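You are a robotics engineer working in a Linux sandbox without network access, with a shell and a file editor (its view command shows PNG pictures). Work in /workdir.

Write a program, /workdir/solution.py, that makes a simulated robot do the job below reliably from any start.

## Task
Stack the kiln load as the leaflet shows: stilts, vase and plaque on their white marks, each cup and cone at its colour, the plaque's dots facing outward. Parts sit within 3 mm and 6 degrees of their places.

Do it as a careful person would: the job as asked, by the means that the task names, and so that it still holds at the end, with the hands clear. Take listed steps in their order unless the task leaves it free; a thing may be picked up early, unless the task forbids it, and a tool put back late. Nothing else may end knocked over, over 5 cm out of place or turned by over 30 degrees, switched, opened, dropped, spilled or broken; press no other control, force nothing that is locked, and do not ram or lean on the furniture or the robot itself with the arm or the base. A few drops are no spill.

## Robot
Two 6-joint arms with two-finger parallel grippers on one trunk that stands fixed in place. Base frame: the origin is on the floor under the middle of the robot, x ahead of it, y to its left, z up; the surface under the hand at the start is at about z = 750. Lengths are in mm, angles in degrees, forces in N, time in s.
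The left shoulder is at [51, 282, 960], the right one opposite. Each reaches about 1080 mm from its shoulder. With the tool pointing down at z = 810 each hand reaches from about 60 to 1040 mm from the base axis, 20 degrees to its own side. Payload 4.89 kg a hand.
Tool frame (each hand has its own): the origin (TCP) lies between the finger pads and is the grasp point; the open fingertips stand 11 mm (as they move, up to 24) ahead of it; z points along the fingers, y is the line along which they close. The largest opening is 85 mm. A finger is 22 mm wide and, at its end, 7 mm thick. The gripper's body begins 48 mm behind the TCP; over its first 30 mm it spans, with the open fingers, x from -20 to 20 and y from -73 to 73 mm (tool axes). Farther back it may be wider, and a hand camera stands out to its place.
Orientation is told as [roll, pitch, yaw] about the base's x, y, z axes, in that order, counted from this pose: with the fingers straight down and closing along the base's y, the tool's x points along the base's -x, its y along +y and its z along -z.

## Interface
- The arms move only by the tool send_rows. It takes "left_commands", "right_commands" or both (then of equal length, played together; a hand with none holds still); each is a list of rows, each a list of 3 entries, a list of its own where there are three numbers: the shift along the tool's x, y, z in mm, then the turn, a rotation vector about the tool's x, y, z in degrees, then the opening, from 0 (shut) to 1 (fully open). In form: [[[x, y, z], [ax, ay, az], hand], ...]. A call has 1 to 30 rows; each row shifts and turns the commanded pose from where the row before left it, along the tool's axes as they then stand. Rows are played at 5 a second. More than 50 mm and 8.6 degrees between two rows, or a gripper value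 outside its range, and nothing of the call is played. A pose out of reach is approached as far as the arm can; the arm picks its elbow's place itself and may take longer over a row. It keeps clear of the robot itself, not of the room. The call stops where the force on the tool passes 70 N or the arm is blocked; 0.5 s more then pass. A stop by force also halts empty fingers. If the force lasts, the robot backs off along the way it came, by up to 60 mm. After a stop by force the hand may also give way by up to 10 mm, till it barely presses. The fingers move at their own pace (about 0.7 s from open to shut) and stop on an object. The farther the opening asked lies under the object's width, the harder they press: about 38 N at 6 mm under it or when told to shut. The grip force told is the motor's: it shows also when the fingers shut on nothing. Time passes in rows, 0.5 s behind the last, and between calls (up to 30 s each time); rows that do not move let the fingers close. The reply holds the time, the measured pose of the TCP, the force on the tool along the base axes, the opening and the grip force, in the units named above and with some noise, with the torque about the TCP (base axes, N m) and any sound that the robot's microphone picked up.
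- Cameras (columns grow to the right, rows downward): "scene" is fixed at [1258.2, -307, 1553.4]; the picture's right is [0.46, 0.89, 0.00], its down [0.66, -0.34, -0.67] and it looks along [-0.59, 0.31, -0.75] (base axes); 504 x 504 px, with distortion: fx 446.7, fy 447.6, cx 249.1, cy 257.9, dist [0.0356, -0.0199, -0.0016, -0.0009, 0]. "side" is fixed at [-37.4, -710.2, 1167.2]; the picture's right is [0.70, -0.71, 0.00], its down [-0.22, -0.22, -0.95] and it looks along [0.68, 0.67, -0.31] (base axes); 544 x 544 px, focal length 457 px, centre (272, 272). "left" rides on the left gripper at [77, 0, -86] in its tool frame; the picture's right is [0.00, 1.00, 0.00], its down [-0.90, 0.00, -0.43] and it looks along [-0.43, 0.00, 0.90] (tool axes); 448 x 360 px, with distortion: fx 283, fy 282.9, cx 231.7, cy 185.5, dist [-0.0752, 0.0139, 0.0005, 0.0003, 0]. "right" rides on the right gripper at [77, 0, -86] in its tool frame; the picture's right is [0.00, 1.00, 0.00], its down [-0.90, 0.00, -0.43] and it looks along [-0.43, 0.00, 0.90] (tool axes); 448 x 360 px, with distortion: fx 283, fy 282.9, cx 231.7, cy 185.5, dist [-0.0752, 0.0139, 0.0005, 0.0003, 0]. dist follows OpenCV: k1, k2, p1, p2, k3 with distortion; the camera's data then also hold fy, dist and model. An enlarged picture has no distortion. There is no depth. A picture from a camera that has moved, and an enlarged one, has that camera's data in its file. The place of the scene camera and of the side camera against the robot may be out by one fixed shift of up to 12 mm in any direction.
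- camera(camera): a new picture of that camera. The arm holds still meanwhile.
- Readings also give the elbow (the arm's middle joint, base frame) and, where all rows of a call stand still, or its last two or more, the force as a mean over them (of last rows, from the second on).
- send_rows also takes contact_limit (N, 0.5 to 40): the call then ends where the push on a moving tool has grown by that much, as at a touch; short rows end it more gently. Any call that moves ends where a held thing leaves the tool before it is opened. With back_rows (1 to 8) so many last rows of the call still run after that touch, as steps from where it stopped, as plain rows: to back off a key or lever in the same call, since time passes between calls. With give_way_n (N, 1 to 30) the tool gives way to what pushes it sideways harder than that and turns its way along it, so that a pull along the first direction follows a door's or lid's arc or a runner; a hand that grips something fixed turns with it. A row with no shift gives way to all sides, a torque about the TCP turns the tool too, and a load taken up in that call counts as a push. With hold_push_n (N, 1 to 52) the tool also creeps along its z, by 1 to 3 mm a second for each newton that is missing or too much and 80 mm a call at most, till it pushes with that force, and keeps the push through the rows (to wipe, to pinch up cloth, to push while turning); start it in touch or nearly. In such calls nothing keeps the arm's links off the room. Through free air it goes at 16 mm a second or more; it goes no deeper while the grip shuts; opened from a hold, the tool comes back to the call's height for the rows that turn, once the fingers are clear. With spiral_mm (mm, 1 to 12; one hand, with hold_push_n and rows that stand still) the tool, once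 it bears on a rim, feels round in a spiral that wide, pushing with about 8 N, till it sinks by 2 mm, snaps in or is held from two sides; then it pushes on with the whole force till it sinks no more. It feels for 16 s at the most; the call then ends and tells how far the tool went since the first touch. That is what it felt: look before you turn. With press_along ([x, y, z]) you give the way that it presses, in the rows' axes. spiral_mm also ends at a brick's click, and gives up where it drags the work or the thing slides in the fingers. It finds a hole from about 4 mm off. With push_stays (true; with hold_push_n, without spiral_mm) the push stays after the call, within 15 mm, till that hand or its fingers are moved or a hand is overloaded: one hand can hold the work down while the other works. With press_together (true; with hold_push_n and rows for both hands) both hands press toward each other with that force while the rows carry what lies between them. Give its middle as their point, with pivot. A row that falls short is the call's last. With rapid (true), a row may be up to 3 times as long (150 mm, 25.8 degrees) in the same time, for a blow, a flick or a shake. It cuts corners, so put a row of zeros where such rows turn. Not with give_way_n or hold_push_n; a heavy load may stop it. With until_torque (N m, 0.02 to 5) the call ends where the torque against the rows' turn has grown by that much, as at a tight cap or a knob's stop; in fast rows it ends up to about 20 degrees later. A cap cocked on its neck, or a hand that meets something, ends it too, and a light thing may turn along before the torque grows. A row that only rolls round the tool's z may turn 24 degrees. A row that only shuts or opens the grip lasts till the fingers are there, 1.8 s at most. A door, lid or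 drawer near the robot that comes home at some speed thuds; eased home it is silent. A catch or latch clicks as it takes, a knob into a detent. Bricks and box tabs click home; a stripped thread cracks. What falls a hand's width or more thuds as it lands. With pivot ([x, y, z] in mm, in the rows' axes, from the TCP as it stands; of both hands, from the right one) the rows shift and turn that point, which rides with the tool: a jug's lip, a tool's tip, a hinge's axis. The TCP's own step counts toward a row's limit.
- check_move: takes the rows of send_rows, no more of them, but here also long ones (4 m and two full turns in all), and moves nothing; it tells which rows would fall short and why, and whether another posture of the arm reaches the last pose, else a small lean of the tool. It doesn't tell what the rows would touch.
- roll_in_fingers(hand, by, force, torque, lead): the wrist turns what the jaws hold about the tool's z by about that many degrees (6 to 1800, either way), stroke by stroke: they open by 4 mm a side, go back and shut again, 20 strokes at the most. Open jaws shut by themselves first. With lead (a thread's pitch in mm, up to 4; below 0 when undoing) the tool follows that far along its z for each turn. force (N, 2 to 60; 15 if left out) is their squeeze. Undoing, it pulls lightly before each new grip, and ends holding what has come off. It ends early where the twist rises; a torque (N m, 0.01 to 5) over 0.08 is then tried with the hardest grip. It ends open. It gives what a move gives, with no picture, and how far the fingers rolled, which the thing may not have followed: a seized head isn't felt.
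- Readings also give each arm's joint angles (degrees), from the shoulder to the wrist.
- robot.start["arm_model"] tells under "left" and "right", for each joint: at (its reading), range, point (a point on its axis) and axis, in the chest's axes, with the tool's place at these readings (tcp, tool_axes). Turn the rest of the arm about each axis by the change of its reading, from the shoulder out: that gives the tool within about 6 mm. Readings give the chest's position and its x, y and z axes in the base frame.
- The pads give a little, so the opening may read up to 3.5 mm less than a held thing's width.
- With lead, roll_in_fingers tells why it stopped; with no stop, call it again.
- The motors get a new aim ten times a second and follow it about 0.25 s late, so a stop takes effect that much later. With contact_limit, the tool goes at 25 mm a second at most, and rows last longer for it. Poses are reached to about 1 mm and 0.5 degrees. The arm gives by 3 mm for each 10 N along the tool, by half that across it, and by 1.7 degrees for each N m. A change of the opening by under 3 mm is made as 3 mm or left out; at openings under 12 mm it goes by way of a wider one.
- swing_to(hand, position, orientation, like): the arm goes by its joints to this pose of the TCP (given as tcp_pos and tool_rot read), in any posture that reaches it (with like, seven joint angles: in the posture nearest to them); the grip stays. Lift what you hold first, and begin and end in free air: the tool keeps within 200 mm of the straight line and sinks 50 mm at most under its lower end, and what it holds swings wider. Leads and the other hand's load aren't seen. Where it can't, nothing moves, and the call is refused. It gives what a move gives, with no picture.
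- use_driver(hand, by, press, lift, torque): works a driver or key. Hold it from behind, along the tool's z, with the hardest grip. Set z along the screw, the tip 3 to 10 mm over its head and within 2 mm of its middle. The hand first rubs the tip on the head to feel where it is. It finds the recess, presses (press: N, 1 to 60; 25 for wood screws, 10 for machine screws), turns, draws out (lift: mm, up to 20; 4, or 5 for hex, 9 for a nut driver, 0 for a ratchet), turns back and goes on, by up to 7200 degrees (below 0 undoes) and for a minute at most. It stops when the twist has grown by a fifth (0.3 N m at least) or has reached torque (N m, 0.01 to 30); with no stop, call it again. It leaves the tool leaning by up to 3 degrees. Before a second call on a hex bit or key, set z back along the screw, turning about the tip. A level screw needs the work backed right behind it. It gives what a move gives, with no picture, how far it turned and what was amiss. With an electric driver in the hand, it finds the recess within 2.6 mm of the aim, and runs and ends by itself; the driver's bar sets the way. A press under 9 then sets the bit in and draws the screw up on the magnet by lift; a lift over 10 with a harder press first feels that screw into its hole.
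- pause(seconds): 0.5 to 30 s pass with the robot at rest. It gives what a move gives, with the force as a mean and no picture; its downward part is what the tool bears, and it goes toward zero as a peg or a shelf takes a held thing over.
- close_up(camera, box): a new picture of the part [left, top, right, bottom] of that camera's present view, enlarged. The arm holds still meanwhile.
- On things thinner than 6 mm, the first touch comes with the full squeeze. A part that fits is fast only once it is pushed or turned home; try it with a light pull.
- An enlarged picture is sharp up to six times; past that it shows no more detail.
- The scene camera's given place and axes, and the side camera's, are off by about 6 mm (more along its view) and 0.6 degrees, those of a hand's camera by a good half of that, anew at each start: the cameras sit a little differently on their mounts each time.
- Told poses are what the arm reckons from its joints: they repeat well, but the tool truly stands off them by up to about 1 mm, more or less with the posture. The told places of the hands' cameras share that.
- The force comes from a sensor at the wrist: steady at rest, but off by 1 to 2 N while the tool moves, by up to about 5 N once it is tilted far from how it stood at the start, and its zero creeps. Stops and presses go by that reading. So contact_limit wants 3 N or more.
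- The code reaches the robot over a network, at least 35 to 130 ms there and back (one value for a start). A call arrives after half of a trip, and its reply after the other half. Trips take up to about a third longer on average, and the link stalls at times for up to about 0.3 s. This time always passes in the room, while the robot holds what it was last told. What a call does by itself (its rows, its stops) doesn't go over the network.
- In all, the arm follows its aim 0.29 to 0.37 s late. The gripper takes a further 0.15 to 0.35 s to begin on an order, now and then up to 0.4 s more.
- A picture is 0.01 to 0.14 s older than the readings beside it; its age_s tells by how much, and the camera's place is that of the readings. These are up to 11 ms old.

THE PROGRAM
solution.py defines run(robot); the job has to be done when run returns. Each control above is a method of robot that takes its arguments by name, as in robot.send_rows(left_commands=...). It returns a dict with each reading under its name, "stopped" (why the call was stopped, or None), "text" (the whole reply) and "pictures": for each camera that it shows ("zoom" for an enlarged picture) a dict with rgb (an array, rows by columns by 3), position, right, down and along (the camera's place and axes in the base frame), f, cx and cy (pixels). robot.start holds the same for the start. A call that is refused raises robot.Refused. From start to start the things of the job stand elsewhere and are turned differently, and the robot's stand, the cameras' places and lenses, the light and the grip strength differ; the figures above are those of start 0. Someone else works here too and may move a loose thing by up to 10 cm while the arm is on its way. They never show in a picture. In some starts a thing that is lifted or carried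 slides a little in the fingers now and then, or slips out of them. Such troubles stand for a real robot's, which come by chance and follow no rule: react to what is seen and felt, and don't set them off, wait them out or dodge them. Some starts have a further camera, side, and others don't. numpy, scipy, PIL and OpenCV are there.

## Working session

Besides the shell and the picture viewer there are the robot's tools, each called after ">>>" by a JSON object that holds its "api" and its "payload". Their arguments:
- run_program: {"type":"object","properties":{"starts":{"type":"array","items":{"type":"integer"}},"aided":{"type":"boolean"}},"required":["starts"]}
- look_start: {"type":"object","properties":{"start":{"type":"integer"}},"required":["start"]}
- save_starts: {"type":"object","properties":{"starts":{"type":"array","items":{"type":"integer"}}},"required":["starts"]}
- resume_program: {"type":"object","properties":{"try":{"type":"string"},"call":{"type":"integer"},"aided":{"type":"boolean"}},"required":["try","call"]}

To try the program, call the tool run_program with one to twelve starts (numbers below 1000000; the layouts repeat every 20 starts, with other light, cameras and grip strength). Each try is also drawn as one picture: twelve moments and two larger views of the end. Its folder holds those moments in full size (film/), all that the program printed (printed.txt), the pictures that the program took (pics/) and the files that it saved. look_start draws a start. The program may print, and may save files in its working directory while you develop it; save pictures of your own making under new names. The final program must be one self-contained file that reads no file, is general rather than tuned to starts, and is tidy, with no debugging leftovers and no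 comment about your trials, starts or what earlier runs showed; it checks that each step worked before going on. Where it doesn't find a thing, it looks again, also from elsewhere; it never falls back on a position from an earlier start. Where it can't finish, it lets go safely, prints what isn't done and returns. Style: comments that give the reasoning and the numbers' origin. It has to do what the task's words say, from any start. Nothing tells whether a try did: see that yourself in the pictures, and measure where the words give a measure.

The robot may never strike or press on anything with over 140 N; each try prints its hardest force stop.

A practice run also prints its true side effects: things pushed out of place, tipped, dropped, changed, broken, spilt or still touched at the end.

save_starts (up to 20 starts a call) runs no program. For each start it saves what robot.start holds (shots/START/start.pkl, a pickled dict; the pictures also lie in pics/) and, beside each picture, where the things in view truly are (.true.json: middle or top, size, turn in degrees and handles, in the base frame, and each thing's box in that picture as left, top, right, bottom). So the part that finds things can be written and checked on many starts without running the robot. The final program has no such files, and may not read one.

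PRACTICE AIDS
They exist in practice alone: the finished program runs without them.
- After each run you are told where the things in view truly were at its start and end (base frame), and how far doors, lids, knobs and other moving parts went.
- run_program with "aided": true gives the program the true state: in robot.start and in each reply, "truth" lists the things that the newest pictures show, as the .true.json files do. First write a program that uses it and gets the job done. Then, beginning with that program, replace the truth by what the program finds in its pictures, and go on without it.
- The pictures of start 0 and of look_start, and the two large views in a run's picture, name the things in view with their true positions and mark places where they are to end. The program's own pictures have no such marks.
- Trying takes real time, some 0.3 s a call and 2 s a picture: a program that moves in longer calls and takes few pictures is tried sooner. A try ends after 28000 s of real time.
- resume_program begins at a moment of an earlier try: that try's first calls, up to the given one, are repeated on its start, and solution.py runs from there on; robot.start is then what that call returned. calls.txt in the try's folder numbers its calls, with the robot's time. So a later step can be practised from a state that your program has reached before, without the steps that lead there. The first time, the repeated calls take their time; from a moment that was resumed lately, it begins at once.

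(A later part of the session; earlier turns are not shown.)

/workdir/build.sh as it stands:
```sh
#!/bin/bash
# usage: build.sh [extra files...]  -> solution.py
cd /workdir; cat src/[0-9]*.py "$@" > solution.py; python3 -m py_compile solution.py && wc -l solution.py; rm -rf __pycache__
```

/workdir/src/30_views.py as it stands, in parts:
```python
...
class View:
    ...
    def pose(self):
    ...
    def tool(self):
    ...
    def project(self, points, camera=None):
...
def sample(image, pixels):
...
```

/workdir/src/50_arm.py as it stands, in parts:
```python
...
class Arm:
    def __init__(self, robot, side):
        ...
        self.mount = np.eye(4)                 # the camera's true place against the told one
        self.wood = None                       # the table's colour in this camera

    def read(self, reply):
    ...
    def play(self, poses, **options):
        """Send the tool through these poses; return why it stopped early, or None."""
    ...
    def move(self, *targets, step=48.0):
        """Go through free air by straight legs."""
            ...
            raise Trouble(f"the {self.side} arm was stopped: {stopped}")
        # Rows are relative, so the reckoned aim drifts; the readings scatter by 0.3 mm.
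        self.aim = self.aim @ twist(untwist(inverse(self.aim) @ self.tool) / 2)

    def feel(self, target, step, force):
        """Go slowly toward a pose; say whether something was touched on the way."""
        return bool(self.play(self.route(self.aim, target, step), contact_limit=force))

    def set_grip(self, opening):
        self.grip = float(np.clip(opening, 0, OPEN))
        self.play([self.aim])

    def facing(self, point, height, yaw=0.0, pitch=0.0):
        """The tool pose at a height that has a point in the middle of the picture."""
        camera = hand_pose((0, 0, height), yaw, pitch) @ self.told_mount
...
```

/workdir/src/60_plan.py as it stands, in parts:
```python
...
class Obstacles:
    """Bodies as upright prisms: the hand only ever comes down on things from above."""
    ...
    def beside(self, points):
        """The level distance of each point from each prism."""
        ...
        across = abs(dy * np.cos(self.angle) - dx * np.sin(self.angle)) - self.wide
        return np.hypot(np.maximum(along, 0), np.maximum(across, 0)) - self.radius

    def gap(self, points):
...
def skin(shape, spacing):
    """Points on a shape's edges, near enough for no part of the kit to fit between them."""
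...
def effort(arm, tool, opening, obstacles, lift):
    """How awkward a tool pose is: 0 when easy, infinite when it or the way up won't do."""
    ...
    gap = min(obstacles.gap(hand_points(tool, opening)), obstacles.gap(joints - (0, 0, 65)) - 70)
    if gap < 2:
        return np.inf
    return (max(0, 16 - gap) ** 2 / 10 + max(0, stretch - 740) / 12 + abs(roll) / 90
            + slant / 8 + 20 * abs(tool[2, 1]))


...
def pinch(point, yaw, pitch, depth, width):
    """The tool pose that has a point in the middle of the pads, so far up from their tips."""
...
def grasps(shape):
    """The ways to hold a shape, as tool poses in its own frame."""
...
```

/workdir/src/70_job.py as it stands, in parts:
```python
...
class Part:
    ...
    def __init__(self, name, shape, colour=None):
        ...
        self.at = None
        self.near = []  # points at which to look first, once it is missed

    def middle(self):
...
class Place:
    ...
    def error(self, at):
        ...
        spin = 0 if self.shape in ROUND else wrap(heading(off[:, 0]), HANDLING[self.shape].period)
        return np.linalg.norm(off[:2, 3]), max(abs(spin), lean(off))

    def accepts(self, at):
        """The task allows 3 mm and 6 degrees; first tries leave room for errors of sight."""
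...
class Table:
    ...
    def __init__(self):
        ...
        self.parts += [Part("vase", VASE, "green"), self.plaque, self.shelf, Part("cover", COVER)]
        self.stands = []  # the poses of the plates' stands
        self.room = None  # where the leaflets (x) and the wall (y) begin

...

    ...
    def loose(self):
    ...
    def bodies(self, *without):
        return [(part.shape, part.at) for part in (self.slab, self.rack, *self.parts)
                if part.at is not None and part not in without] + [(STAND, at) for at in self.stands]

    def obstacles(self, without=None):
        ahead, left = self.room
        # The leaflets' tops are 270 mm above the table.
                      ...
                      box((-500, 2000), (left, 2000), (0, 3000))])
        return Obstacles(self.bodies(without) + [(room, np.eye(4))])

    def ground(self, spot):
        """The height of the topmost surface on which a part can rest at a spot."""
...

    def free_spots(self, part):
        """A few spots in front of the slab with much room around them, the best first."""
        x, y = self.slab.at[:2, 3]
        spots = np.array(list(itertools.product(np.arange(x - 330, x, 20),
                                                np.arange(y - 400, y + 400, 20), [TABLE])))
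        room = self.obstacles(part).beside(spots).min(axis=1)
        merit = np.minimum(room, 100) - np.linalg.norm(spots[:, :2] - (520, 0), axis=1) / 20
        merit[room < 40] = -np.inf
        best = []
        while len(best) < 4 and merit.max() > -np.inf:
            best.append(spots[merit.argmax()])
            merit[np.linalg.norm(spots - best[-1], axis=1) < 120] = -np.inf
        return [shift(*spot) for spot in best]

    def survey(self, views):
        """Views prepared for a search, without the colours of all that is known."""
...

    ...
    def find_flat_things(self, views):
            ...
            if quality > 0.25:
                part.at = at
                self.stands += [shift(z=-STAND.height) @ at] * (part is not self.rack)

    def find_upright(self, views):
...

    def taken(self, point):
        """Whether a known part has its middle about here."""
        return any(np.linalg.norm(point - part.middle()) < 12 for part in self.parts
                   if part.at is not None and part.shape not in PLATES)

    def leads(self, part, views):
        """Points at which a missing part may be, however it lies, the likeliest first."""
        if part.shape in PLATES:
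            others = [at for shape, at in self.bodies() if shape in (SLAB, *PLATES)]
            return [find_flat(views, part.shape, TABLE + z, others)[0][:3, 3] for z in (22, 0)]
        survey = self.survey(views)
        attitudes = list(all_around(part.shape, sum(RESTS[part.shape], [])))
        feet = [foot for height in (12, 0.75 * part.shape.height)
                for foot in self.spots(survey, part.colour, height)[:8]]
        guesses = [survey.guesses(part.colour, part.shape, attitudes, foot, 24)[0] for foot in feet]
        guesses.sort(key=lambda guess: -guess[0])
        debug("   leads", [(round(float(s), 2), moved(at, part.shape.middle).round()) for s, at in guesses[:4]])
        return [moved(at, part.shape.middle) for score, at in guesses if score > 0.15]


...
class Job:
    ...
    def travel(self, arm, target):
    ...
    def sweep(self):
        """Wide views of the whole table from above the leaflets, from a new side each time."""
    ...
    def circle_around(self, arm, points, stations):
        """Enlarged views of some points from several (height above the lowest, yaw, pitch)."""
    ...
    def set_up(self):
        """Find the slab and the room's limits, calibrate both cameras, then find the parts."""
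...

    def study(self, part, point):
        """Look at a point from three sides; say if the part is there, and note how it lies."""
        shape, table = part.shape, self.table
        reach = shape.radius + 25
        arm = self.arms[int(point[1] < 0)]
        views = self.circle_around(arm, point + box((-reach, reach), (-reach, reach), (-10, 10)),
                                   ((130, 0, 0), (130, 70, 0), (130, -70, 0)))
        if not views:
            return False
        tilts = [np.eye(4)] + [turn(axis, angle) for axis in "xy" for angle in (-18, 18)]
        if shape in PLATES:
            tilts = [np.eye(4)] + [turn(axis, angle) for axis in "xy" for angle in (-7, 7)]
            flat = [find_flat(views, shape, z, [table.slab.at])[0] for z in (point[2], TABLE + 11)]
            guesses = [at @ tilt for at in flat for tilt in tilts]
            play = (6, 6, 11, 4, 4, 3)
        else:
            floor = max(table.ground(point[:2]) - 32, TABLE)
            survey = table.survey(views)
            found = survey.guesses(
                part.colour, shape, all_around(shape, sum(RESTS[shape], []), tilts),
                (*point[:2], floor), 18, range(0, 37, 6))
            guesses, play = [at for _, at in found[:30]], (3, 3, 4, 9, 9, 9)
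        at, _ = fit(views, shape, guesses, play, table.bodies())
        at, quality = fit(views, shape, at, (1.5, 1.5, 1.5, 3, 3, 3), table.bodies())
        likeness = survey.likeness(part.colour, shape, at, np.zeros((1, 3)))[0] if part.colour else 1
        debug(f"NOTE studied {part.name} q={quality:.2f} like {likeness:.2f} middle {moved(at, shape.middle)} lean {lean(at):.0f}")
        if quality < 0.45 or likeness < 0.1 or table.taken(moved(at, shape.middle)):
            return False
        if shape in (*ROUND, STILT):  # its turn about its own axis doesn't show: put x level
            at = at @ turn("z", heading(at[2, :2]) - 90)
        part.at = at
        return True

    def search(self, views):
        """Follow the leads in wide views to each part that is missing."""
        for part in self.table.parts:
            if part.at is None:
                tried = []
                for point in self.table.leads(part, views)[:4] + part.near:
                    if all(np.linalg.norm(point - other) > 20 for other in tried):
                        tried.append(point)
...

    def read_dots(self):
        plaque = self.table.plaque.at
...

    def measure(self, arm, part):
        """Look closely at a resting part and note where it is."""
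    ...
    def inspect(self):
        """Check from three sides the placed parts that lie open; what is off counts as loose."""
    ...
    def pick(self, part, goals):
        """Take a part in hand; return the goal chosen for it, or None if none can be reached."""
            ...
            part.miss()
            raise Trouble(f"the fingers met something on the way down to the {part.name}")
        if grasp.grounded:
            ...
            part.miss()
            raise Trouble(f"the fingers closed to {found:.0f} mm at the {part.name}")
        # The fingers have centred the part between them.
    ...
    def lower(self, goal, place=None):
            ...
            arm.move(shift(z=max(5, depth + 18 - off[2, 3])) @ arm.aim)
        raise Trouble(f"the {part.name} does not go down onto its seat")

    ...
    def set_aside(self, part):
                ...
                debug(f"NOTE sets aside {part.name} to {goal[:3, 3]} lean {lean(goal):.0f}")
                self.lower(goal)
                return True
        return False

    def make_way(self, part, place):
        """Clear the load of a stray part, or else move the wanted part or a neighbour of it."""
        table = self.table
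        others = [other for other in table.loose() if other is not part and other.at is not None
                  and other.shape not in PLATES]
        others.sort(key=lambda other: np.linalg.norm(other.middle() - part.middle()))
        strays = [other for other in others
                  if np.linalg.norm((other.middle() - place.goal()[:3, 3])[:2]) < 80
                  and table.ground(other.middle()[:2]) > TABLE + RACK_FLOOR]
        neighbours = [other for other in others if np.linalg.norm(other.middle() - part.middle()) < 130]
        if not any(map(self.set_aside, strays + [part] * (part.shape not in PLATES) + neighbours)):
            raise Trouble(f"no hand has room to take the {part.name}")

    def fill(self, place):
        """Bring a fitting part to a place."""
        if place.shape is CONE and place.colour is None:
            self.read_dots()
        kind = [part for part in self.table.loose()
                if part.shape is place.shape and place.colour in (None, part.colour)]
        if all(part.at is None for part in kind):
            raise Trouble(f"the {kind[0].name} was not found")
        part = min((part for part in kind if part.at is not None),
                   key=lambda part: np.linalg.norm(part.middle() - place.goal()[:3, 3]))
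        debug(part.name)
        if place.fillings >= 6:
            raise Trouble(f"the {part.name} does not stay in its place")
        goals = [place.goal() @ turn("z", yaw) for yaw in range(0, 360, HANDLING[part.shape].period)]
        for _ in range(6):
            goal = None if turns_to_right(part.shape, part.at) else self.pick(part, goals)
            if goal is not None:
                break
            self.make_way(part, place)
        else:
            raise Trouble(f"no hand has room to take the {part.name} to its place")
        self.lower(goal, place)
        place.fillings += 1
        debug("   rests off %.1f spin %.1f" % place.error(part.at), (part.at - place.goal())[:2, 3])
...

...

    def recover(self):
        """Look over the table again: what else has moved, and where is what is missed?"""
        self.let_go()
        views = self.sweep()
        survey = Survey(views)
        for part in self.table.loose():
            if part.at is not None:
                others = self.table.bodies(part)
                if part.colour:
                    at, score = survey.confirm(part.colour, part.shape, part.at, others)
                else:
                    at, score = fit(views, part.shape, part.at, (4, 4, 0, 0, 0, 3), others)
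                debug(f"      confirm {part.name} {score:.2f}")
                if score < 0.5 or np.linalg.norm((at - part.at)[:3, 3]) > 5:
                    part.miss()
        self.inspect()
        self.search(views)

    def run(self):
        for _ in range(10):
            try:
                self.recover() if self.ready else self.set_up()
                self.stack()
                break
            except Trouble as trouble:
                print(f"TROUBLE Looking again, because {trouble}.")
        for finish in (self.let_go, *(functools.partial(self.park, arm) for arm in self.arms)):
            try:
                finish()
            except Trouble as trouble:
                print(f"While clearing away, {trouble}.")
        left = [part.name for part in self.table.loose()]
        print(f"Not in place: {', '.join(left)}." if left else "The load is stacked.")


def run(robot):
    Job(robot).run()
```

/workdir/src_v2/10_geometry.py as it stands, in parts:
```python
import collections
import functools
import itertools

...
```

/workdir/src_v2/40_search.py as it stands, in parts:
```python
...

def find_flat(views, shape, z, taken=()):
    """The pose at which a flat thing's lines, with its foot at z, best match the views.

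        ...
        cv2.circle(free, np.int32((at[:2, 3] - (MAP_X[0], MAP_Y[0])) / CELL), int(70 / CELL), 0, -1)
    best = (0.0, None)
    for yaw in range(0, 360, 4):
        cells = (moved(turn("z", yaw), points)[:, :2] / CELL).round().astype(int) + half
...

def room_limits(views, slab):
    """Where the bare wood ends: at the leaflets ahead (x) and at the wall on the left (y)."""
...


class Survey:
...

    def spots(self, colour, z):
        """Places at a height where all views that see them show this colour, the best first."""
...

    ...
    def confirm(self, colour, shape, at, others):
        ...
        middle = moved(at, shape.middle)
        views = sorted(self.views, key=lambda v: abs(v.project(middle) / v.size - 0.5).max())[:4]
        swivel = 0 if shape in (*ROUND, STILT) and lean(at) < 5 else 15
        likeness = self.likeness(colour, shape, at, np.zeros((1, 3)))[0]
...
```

View /workdir/tmp/o.png

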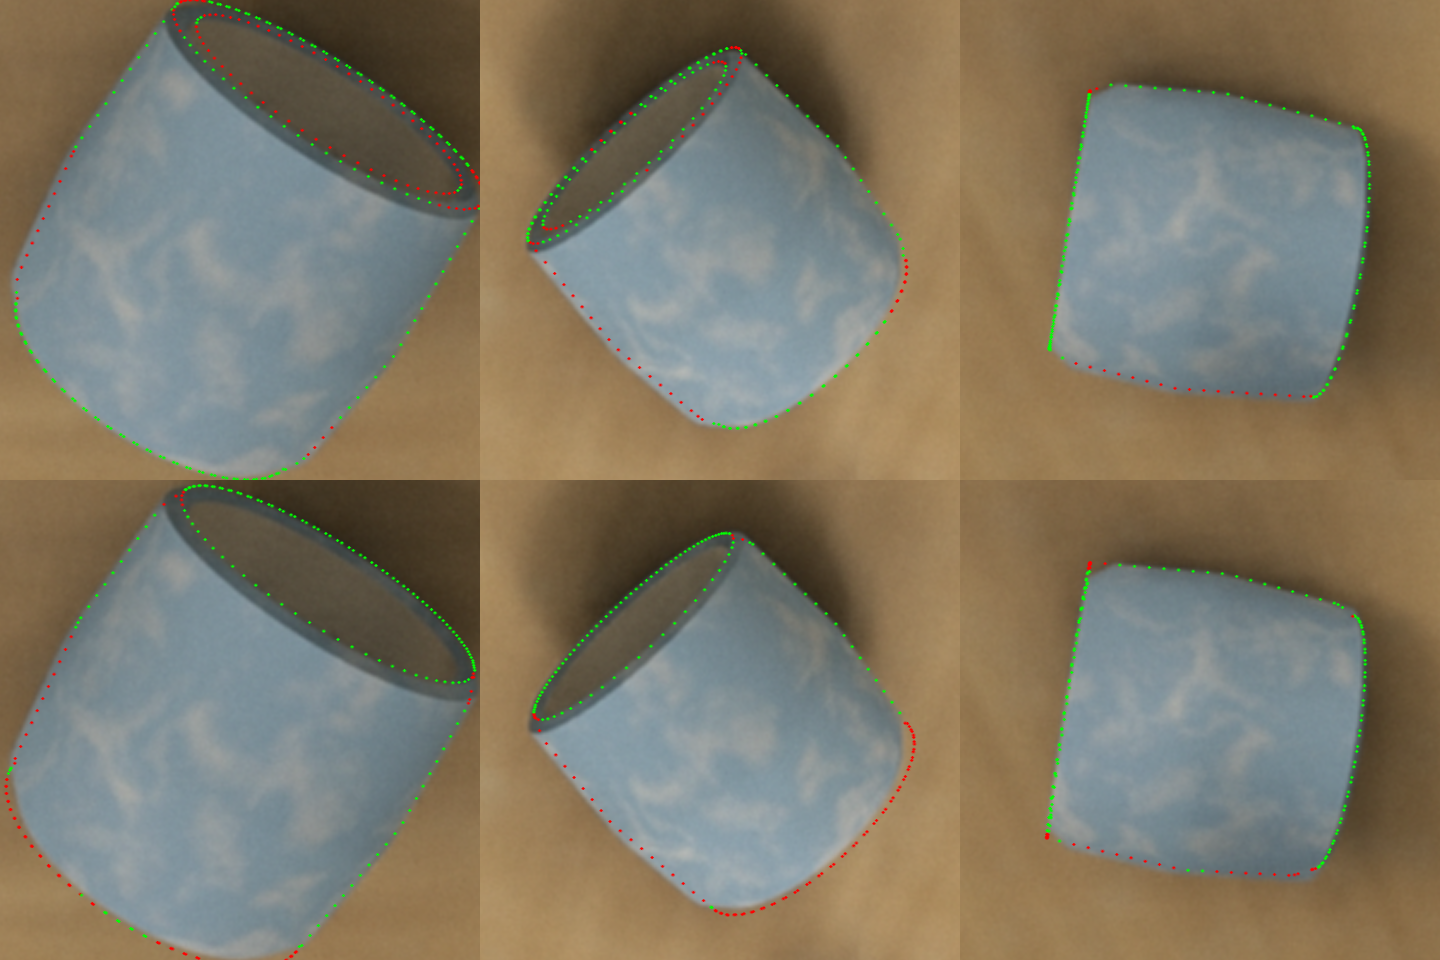

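```bash
cd /workdir && cat > /tmp/ed.py <<'E'
s=None;p=None
def load(name):
    global s,p
    if p: open(p,'w').write(s)
    import glob
    p=glob.glob(f'/workdir/src/{name}*')[0] if name else None
    if p: s=open(p).read()
def between(a,b,new):
    global s
    i=s.index(a); j=s.index(b,i) if b else len(s); s=s[:i]+new+s[j:]
def rep(a,b):
    global s
    assert s.count(a)==1,(s.count(a),a)
    s=s.replace(a,b)
E
cat > /tmp/e3.py <<'E'
exec(open('/tmp/ed.py').read())
load('10'); rep("import collections\n","import collections\nimport copy\n")
load('40')
rep("def find_flat(views, shape, z, taken=()):","def find_flat(views, shape, z, taken=(), near=None):")
between("    best = (0.0, None)\n","def room_limits",'''    # Near a given point, only 160 mm to each side are searched.
    rows, columns = (np.flatnonzero(abs(axis - near[k]) < 160) if near is not None
                     else np.arange(len(axis)) for axis, k in ((MAP_Y, 1), (MAP_X, 0)))
    field = field[rows[0]:rows[-1] + 2 * half + 1, columns[0]:columns[-1] + 2 * half + 1]
    free, best = free[np.ix_(rows, columns)], (-1.0, None)
    for yaw in range(0, 360, 4):
        cells = (moved(turn("z", yaw), points)[:, :2] / CELL).round().astype(int) + half
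        angle = 2 * np.radians(heading(directions.T) + yaw + 90)
        stencil = np.zeros((2 * half + 1, 2 * half + 1, 2), np.float32)
        stencil[cells[:, 1], cells[:, 0]] = np.c_[np.cos(angle), np.sin(angle)] / len(points)
        _, score, _, (i, j) = cv2.minMaxLoc(cv2.matchTemplate(field, stencil, cv2.TM_CCORR) * free)
        if score > best[0]:
            best = score, shift(MAP_X[columns[i]], MAP_Y[rows[j]], z) @ turn("z", yaw)
    return best[::-1]


def facing_most(views, point, count):
    """The views that have a point nearest to their middle."""
    return sorted(views, key=lambda view: abs(view.project(point) / view.size - 0.5).max())[:count]


def fallen_plate(view, shape, point):
    """Guesses at a plate near a point, at any height of the load and on slopes to 30 degrees.

    A sloping plane is a level one to a camera that is turned the other way.
    """
    slopes = [np.eye(4)] + [turn("z", way) @ turn("x", angle) @ turn("z", -way)
                            for angle in (15, 30) for way in range(0, 360, 60)]
    for z, slope in itertools.product(TABLE + np.arange(0, 201, 20), slopes):
        frame = shift(*point[:2], z) @ slope @ shift(-point[0], -point[1], -z)
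        turned = copy.copy(view)
        turned.told = inverse(frame) @ view.told
        at, score = find_flat([turned], shape, z, near=point)
        yield score, frame @ at


''')
rep('''        views = sorted(self.views, key=lambda v: abs(v.project(middle) / v.size - 0.5).max())[:4]
''','''        views = facing_most(self.views, middle, 4)
''')
rep('''    def spots(self, colour, z):''','''    def mouth_first(self, colour, at):
        """Whether a cup at this pose has its colour under its foot, and none in its mouth."""
        votes = 0
        for (view, colours), (z, sign) in itertools.product(zip(self.views, self.colours),
                                                            ((0, -1), (CUP.height, 1))):
            disc = moved(at, circle(12, z))
            ray = view.pose[:3, 3] - disc.mean(axis=0)
            facing = max(0, sign * ray @ at[:3, 2] / np.linalg.norm(ray))
            votes += sign * facing * (0.5 - sample(colours[colour], view.project(disc)[None]).mean())
        debug(f"   mouth {votes:.2f}")
        return votes > 0

    def spots(self, colour, z):''')
load(None)
E
python3 /tmp/e3.py; cat > tmp/p3.py <<'E'
from dev import *
V,c=loadlog('017_start1')
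cs=[v for v in V if v.tag=='circle_around' and v.e['n']>150]
for i in range(len(cs)-2):
    vs=cs[i:i+3]
    t=[t for t in vs[0].e['truth'] if 'blue' in t['name']][0]
    if abs(vs[2].e['n']-vs[0].e['n'])>4 or any(abs(v.project(np.array(t['centre']))/v.size-0.5).max()>0.2 for v in vs): continue
    a=turn('z',t['yaw'])@turn('x',t['tilt']); g=shift(*t['centre'])@a@shift(*-CUP.middle)
    print(vs[0].e['n'],t['centre'],t['yaw'],t['tilt']); Survey(vs).mouth_first('blue',g)
V,c=loadlog('017_start3')
sw=[v for v in V if v.tag=='sweep' and 251<v.e['n']<285]
t0=time.time(); pt=np.array([790,20,860.])
G=sorted(fallen_plate(facing_most(sw,pt,1)[0],SHELF,pt),key=lambda g:-g[0]); print(time.time()-t0)
for s,a in G[:6]: print(round(s,2),show(a))
vs=facing_most(sw,pt,4)
at,q=fit(vs,SHELF,[a for s,a in G[:12]],(8,8,14,9,9,4)); print(show(at),q,time.time()-t0)
at,q=fit(vs,SHELF,[at,at@turn('z',180)],(3,3,4,3,3,2)); print(show(at),q,time.time()-t0)
E
cd tmp; python3 p3.py
```

```text
158 [767.0, 478.0, 775.0] 24.0 91
   mouth 0.25
179 [359.0, 160.0, 775.0] -120.0 91
   mouth 0.22
263 [363.0, -40.0, 773.0] -77.0 180
   mouth 1.32
349 [360.0, 164.0, 775.0] -89.0 91
   mouth 0.14
435 [359.0, -43.0, 773.0] -2.0 180
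   mouth 1.32
521 [360.0, 167.0, 775.0] 89.0 91
   mouth -0.15
607 [355.0, -43.0, 773.0] 54.0 180
   mouth 1.31
693 [359.0, 157.0, 775.0] 90.0 91
   mouth -0.16
735 [359.0, 157.0, 775.0] 90.0 91
   mouth -0.15
777 [359.0, 157.0, 775.0] 90.0 91
   mouth -0.14
77.89572167396545
0.67 (778.00,8.00,870.00|-92.0 lean 0.0)
0.56 (783.86,0.08,851.24|-92.8 lean 15.0)
0.55 (780.05,5.97,869.57|-88.9 lean 15.0)
0.54 (782.00,2.00,850.00|-92.0 lean 0.0)
0.53 (774.29,11.83,872.55|-92.8 lean 15.0)
0.53 (780.40,10.23,866.46|-87.2 lean 15.0)
(777.58,8.06,871.06|-90.4 lean 0.3) 0.8958717784280262 78.99581813812256
(777.58,8.06,871.06|-90.4 lean 0.3) 0.8951255153295747 79.13936734199524
```

```bash
cd /workdir && cat > /tmp/e4.py <<'E'
exec(open('/tmp/ed.py').read())
load('60')
rep('''    if gap < 2:
        return np.inf
''','''    # Low down and within 250 mm of the trunk, the wrist comes up against the robot itself.
    if gap < 2 or ((joints[:, 0] < 250) & (joints[:, 2] < 1000)).any():
        return np.inf
''')
rep('''    return (max(0, 16 - gap) ** 2 / 10 + max(0, stretch - 740) / 12 + abs(roll) / 90
            + slant / 8 + 20 * abs(tool[2, 1]))
''','''    failures = sum(np.linalg.norm(untwist(inverse(other) @ tool)) < 30 for other in arm.failures)
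    return (max(0, 16 - gap) ** 2 / 10 + max(0, stretch - 740) / 12 + abs(roll) / 90
            + slant / 8 + 20 * abs(tool[2, 1]) + 8 * failures)
''')
load('50')
rep('''        self.wood = None ''','''        self.failures = []                     # tool poses at which a step went wrong
        self.wood = None ''')
rep('''        # Rows are relative, so the reckoned aim drifts; the readings scatter by 0.3 mm.
        self.aim = self.aim @ twist(untwist(inverse(self.aim) @ self.tool) / 2)
''','''        # Rows are relative, so the reckoned aim drifts; the readings scatter by 0.3 mm.
        miss = untwist(inverse(self.aim) @ self.tool)
        self.aim = self.aim @ twist(miss / 2)
        if np.linalg.norm(miss) > 8:
            debug("NOTE fell short", miss, self.tool[:3, 3])
            self.aim = self.tool
            self.fail(f"the {self.side} arm fell short of a pose")

    def fail(self, why):
        """Give up a step, and shun the present pose from now on."""
        self.failures.append(self.tool)
        raise Trouble(why)
''')
load('70')
rep('''        self.near = []  # points at which to look first, once it is missed
''','''        self.near = []    # points at which to look, once it is missed
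        self.home = None  # a plate's pose on its stand
''')
rep('''        return np.linalg.norm(off[:2, 3]), max(abs(spin), lean(off))''','''        return np.linalg.norm(off[:3, 3]), max(abs(spin), lean(off))''')
rep('''        self.stands = []  # the poses of the plates' stands
''','')
rep('''        return [(part.shape, part.at) for part in (self.slab, self.rack, *self.parts)
                if part.at is not None and part not in without] + [(STAND, at) for at in self.stands]

    def obstacles(self, without=None):
''','''        return ([(part.shape, part.at) for part in (self.slab, self.rack, *self.parts)
                 if part.at is not None and part not in without]
                + [(STAND, shift(z=-STAND.height) @ part.home) for part in self.parts
                   if part.home is not None])

    def obstacles(self, *without):
''')
rep("Obstacles(self.bodies(without) +","Obstacles(self.bodies(*without) +")
rep('''                part.at = at
                self.stands += [shift(z=-STAND.height) @ at] * (part is not self.rack)
''','''                part.at, part.home = at, None if part is self.rack else at
''')
between("    def free_spots(self, part):","    def survey(self, views):",'''    def free_spots(self, part):
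        """Spots on the table with much room around them and within easy reach, the best first."""
        spots = np.array(list(itertools.product(np.arange(400.0, 860, 20), np.arange(-460.0, 461, 20),
                                                [TABLE])))
        room = self.obstacles(part).beside(spots).min(axis=1)
        merit = np.minimum(room, 90) - np.linalg.norm(spots[:, :2] - (560, 0), axis=1) / 15
        merit[room < part.shape.radius + 5] = -np.inf
        best = []
        while len(best) < 6 and merit.max() > -np.inf:
            best.append(spots[merit.argmax()])
            merit[np.linalg.norm(spots - best[-1], axis=1) < 110] = -np.inf
        return [shift(*spot) for spot in best]

''')
between('''        if part.shape in PLATES:
            others = [at for shape, at in self.bodies() if shape in (SLAB''','''        survey = self.survey(views)
        attitudes''','')
rep('''    def taken(self, point):
        """Whether a known part has its middle about here."""
        return any(np.linalg.norm(point - part.middle()) < 12 for part in self.parts
                   if part.at is not None and part.shape not in PLATES)
''','''    def taken(self, point):
        """Whether a known thing has its middle about here."""
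        return any(np.linalg.norm(point - moved(at, shape.middle)) < 12 for shape, at in self.bodies()
                   if shape not in (STAND, RACK))

    def find_plate(self, part, views):
        """Find a plate that has fallen or been moved: first near where it was, then anywhere."""
        known = [at for shape, at in self.bodies() if shape in (SLAB, *PLATES)]
        for point in part.near + [find_flat(views, part.shape, TABLE + STAND.height, known)[0][:3, 3]]:
            near = facing_most(views, point, 4)
            found = sorted(fallen_plate(near[0], part.shape, point), key=lambda guess: -guess[0])
            guesses = [at for _, at in found if not self.taken(moved(at, part.shape.middle))][:12]
            at, _ = fit(near, part.shape, guesses, (8, 8, 14, 9, 9, 4), self.bodies())
            at, quality = fit(near, part.shape, [at, at @ turn("z", 180)], (3, 3, 4, 3, 3, 2), self.bodies())
            debug(f"NOTE plate {part.name} q={quality:.2f} at {at[:3, 3]} lean {lean(at):.0f}")
            if quality > 0.45 and not self.taken(moved(at, part.shape.middle)):
                part.at = at
                return
''')
between("    def study(self, part, point):","    def read_dots(self):",'''    def study(self, part, point):
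        """Look at a point from three sides; say if the part is there, and note how it lies."""
        shape, table = part.shape, self.table
        reach = shape.radius + 25
        views = self.circle_around(self.arms[int(point[1] < 0)],
                                   point + box((-reach, reach), (-reach, reach), (-10, 10)),
                                   ((130, 0, 0), (130, 70, 0), (130, -70, 0)))
        if not views:
            return False
        # It may rest in any way, on the ground or propped on something.
        survey, others = table.survey(views), table.bodies()
        tilts = [np.eye(4)] + [turn(axis, angle) for axis in "xy" for angle in (-18, 18)]
        found = survey.guesses(part.colour, shape, all_around(shape, sum(RESTS[shape], []), tilts),
                               (*point[:2], max(table.ground(point[:2]) - 32, TABLE)), 18, range(0, 37, 6))
        at, _ = fit(views, shape, [at for _, at in found[:30]], (3, 3, 4, 9, 9, 9), others)
        # Outlines look much the same end for end, so each half turn is tried too.
        ends = [at @ shift(*shape.middle) @ half @ shift(*-shape.middle)
                for half in (np.eye(4), *(turn(axis, 180) for axis in "xyz"))]
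        if shape is CUP:
            ends = [end for end in ends if survey.mouth_first(part.colour, end)] or ends
        at, quality = fit(views, shape, ends, (2, 2, 2, 3, 3, 3), others)
        likeness = survey.likeness(part.colour, shape, at, np.zeros((1, 3)))[0]
        debug(f"NOTE studied {part.name} q={quality:.2f} like {likeness:.2f} middle {moved(at, shape.middle)} lean {lean(at):.0f}")
        if quality < 0.42 or likeness < 0.45 or table.taken(moved(at, shape.middle)):
            return False
        part.at = table.settled(shape, at)
        return True

    def search(self, views):
        """Follow the leads in wide views to each part that is missing."""
        for part in reversed(self.table.parts):  # the plates first: they hide other things
            if part.at is None and part.shape in PLATES:
                self.table.find_plate(part, views)
            elif part.at is None:
                tried = []
                for point in self.table.leads(part, views)[:4] + part.near:
                    if all(np.linalg.norm(point - other) > 20 for other in tried):
                        tried.append(point)
                        if self.study(part, point):
                            break

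''')
rep('''    def free_spots(self, part):''','''    def settled(self, shape, at):
        """A sighted pose, set true where it is within 3 degrees of upright or 3 mm of the ground."""
        if lean(at) < 3:
            at = level(at)
        elif shape in (*ROUND, STILT):  # its turn about its own axis doesn't show: put x level
            at = at @ turn("z", heading(at[2, :2]) - 90)
        elif shape is CONE:             # of its three like faces, count the lowest as the front
            at = max((at @ turn("z", yaw) for yaw in (0, 120, 240)), key=lambda at: at[2, 1])
        above = moved(at, shape.points)[:, 2].min() - self.ground(moved(at, shape.middle)[:2])
        return shift(z=-above) @ at if abs(above) < 3 else at

    def free_spots(self, part):''')
rep('''            raise Trouble(f"the fingers met something on the way down to the {part.name}")''','''            arm.fail(f"the fingers met something on the way down to the {part.name}")''')
rep('''            raise Trouble(f"the fingers closed to {found:.0f} mm at the {part.name}")''','''            arm.fail(f"the fingers closed to {found:.0f} mm at the {part.name}")''')
rep('''        raise Trouble(f"the {part.name} does not go down onto its seat")''','''        arm.fail(f"the {part.name} does not go down onto its seat")''')
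rep('''                self.lower(goal)
                return True
        return False
''','''                self.lower(goal)
                return True
        return part.shape is CONE and turns > 0 and self.drag(part)

    def drag(self, part):
        """Slide a lying cone to where it can be pinched, the fingertips astride its ridge."""
        table = self.table
        # 5 mm apart, the tips bear on its faces 4 mm under the ridge, over the centre of mass.
        astride = [pinch((0, 5, 18), 90 * sign, 90 * sign, 0, 5) for sign in (1, -1)]
        pinches = [grasp for grasp in grasps(CONE) if grasp.grounded and grasp.opening > 20]
        obstacles, middle = table.obstacles(part), shift(*part.middle())
        # The cone itself is low enough to pass under a plate on its stand.
        low = table.obstacles(part, *(other for other in table.loose() if other.shape in PLATES))
        moves = sorted(itertools.product(range(-90, 91, 10), range(-90, 91, 10), range(-90, 91, 15)),
                       key=lambda move: np.linalg.norm(move))
        for (x, y, yaw), arm, grip in itertools.product(moves, self.arms, astride):
            path = [middle @ twist(share * np.array([x, y, 0, 0, 0, yaw])) @ inverse(middle) @ part.at
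                    for share in np.linspace(0, 1, 2 + int(np.linalg.norm((x, y, yaw)) / 5))]
            body = shift(z=2) @ np.array(path[::-1])
            if (abs(table.ground(moved(path[-1], CONE.middle)[:2]) - table.ground(middle[:2, 3])) < 1
                    and all(low.gap(moved(at, skin(CONE, 6))) > -1.5 for at in body)
                    and any(effort(arm, path[-1] @ grasp.tool, grasp.opening, obstacles, 110) < 16
                            for grasp in pinches)
                    and all(effort(arm, at @ grip, 5, obstacles, 40) < np.inf for at in path)):
                break
        else:
            return False
        debug(f"NOTE drags {x} {y} {yaw} with {arm.side}")
        self.use(arm)
        arm.grip = 40
        self.travel(arm, shift(z=40) @ part.at @ grip)
        before = part.at
        self.measure(arm, part)
        tools = [part.at @ inverse(before) @ at @ grip for at in path]
        arm.set_grip(5)
        arm.feel(shift(z=6) @ tools[0], 5, 5) or arm.feel(shift(z=-5) @ tools[0], 1.5, 4)
        start = arm.aim
        arm.play([shift(z=(start - tools[0])[2, 3]) @ tool for tool in tools], hold_push_n=6)
        arm.aim = arm.tool
        part.near, part.at = [moved(path[-1], CONE.middle)], None
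        arm.move(shift(z=30) @ arm.aim)
        if not self.study(part, part.near[0]):
            raise Trouble(f"the {part.name} did not slide as planned")
        return True
''')
rep('''        debug(part.name)
''','''        debug(part.name)
        if place.accepts(part.at):  # it fell right, or was hidden for a while
            place.part = part
            return
''')
between("    def recover(self):","    def run(self):",'''    def recover(self):
        """Look over the table again: what else has moved, and where is what is missed?"""
        self.let_go()
        table, views = self.table, self.sweep()
        survey = Survey(views)
        for part in table.loose():
            if part.at is not None:
                others = table.bodies(part)
                if part.colour:
                    at, score = survey.confirm(part.colour, part.shape, part.at, others)
                else:
                    at, score = fit(views, part.shape, part.at, (4, 4, 0, 0, 0, 3), others)
                debug(f"      confirm {part.name} {score:.2f}")
                if score < 0.5 or np.linalg.norm((at - part.at)[:3, 3]) > 5:
                    part.miss()
        for place in table.places:
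            if place.shape in PLATES and not place.part and self.fetch_back(place, views):
                views = self.sweep()
        self.inspect()
        self.search(views)

    def fetch_back(self, place, views):
        """Take a fallen plate back to its stand, so that what it hit can be seen and mended."""
        plate = next(part for part in self.table.parts if part.shape is place.shape)
        if plate.at is None:
            self.table.find_plate(plate, views)
        if plate.at is None:
            raise Trouble(f"the {plate.name} was not found")
        if plate.home is None or np.linalg.norm((plate.at - plate.home)[:3, 3]) < 60:
            return False
        if place.base.at is not None and place.accepts(plate.at):
            place.part = plate
            return False
        if self.pick(plate, [plate.home]) is None:
            raise Trouble(f"no hand has room to take the {plate.name}")
        self.lower(plate.home)
        return True

''')
load('60')
rep('''        return np.hypot(np.maximum(along, 0), np.maximum(across, 0)) - self.radius
''','''        inside = np.minimum(np.maximum(along, across), 0)
        return np.hypot(np.maximum(along, 0), np.maximum(across, 0)) + inside - self.radius
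''')
load(None)
E
python3 /tmp/e4.py; cat > tmp/x_lying.py <<'E'
def jobrun(self):
    self.set_up()
    part=[p for p in self.table.parts if p.name=='pink cone'][0]
    for k in range(5):
        if not turns_to_right(CONE,part.at): break
        t0=time.process_time(); print(self.set_aside(part),time.process_time()-t0)
    print('end',lean(part.at))
Job.run=jobrun
E
./build.sh tmp/x_dev.py tmp/x_lying.py; cd tmp; cat > p4.py <<'E'
from dev import *
V,c=loadlog('011_start0') if 0 else loadlog('017_start3')
sw=[v for v in V if v.tag=='sweep' and 251<v.e['n']<285]
pt=np.array([914,255,772.]); ims=[]
for v in facing_most(sw,pt,2):
    im=from_above(v,v.rgb,772); i=int((pt[0]-200)/2); j=int((pt[1]+700)/2)
    im=cv2.resize(np.uint8(im[j-60:j+60,i-60:i+60,::-1]),None,fx=6,fy=6,interpolation=cv2.INTER_CUBIC)
    at=shift(914,255,750)@turn('z',-76)
    for P in [moved(at,rectangle(200,140,0))]+[moved(at,p) for p in STAND.pieces]:
        cv2.polylines(im,[np.int32(cv2.convexHull(np.float32((P[:,:2]-pt[:2])*3+363)))],True,(0,0,255),1)
    ims.append(im)
cv2.imwrite('o.png',np.hstack(ims))
E
python3 p4.py
```

```text
1830 solution.py
```

>>> {"api": "run_program", "payload": {"starts": [10,12], "aided": true}}

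```text
start 10: the program ran to its end; ended at 260 s after 104 calls; force stops 0; side effects: none; picture: runs/019_start10/film.png
truly, at the start (base frame, mm): tall kiln prop middle [552.0, 203.0, 801.0], turned -147.0 degrees; tall kiln prop middle [805.0, 152.0, 801.0], turned 129.0 degrees; tall kiln prop middle [640.0, 452.0, 801.0], turned 57.0 degrees; short kiln prop middle [555.0, -318.0, 793.0], turned 5.0 degrees; short kiln prop middle [477.0, 11.0, 793.0], turned -84.0 degrees; short kiln prop middle [498.0, -157.0, 793.0], turned 144.0 degrees; kiln stilt middle [669.0, 274.0, 759.0], turned 87.0 degrees; unfired pink cup middle [409.0, 388.0, 773.0], turned -22.0 degrees; kiln stilt middle [577.0, 354.0, 759.0], turned 98.0 degrees; unfired blue cup middle [760.0, 557.0, 773.0], turned 80.0 degrees; kiln shelf middle [832.0, 324.0, 776.0], turned -86.0 degrees; kiln cover middle [805.0, -135.0, 776.0], turned -90.0 degrees; unfired green vase middle [559.0, -227.0, 776.0], turned -63.0 degrees; cone plaque middle [557.0, 32.0, 758.0], turned 2.0 degrees; yellow witness cone middle [611.0, -298.0, 777.0], turned -166.0 degrees; pink witness cone middle [713.0, -170.0, 754.0], turned -141.0 degrees
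truly, at the end (base frame, mm): tall kiln prop middle [552.0, 203.0, 801.0], turned -147.0 degrees; tall kiln prop middle [805.0, 152.0, 801.0], turned 129.0 degrees; tall kiln prop middle [640.0, 452.0, 801.0], turned 57.0 degrees; short kiln prop middle [555.0, -318.0, 793.0], turned 5.0 degrees; short kiln prop middle [477.0, 11.0, 793.0], turned -84.0 degrees; short kiln prop middle [498.0, -157.0, 793.0], turned 144.0 degrees; kiln stilt middle [669.0, 274.0, 759.0], turned 87.0 degrees; unfired pink cup middle [409.0, 388.0, 773.0], turned -22.0 degrees; kiln stilt middle [577.0, 354.0, 759.0], turned 98.0 degrees; unfired blue cup middle [760.0, 557.0, 773.0], turned 80.0 degrees; kiln shelf middle [832.0, 324.0, 776.0], turned -86.0 degrees; kiln cover middle [805.0, -135.0, 776.0], turned -90.0 degrees; unfired green vase middle [559.0, -227.0, 776.0], turned -63.0 degrees; cone plaque middle [557.0, 32.0, 758.0], turned 2.0 degrees; yellow witness cone middle [611.0, -298.0, 777.0], turned -166.0 degrees; pink witness cone middle [439.0, 243.0, 777.0], turned 30.0 degrees
placed 0

start 12: the program ran to its end; ended at 211 s after 86 calls; force stops 0; side effects: none; picture: runs/019_start12/film.png
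truly, at the start (base frame, mm): tall kiln prop middle [855.0, 368.0, 801.0], turned -174.0 degrees; tall kiln prop middle [573.0, -61.0, 801.0], turned 114.0 degrees; tall kiln prop middle [580.0, 67.0, 801.0], turned -26.0 degrees; short kiln prop middle [823.0, 1.0, 793.0], turned 80.0 degrees; short kiln prop middle [780.0, -472.0, 793.0], turned 99.0 degrees; short kiln prop middle [627.0, -167.0, 793.0], turned 118.0 degrees; kiln stilt middle [649.0, 178.0, 759.0], turned -9.0 degrees; unfired pink cup middle [422.0, 264.0, 773.0], turned 43.0 degrees; kiln stilt middle [573.0, 155.0, 759.0], turned -173.0 degrees; unfired blue cup middle [534.0, 320.0, 773.0], turned 111.0 degrees; kiln shelf middle [829.0, 227.0, 776.0], turned -96.0 degrees; kiln cover middle [830.0, -219.0, 776.0], turned -87.0 degrees; unfired green vase middle [607.0, -394.0, 776.0], turned -81.0 degrees; cone plaque middle [704.0, -177.0, 758.0], turned -66.0 degrees; yellow witness cone middle [730.0, -392.0, 777.0], turned -1.0 degrees; pink witness cone middle [733.0, -271.0, 754.0], turned -87.0 degrees
truly, at the end (base frame, mm): tall kiln prop middle [855.0, 368.0, 801.0], turned -174.0 degrees; tall kiln prop middle [573.0, -61.0, 801.0], turned 114.0 degrees; tall kiln prop middle [580.0, 67.0, 801.0], turned -26.0 degrees; short kiln prop middle [823.0, 1.0, 793.0], turned 80.0 degrees; short kiln prop middle [780.0, -472.0, 793.0], turned 99.0 degrees; short kiln prop middle [627.0, -167.0, 793.0], turned 118.0 degrees; kiln stilt middle [649.0, 178.0, 759.0], turned -9.0 degrees; unfired pink cup middle [422.0, 264.0, 773.0], turned 43.0 degrees; kiln stilt middle [573.0, 155.0, 759.0], turned -173.0 degrees; unfired blue cup middle [534.0, 320.0, 773.0], turned 111.0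 degrees; kiln shelf middle [829.0, 227.0, 776.0], turned -96.0 degrees; kiln cover middle [830.0, -219.0, 776.0], turned -87.0 degrees; unfired green vase middle [607.0, -394.0, 776.0], turned -81.0 degrees; cone plaque middle [704.0, -177.0, 758.0], turned -66.0 degrees; yellow witness cone middle [730.0, -392.0, 777.0], turned -1.0 degrees; pink witness cone middle [738.0, -349.0, 754.0], turned -102.0 degrees
CRASH on.py", line 1531, in pick
    arm.fail(f"the fingers closed to {found:.0f} mm at the {part.name}")
    ~~~~~~~~^^^^^^^^^^^^^^^^^^^^^^^^^^^^^^^^^^^^^^^^^^^^^^^^^^^^^^^^^^^^
  File "solution.py", line 842, in fail
    raise Trouble(why)
<run_path>.Trouble: the fingers closed to 5 mm at the pink cone

placed 0
```

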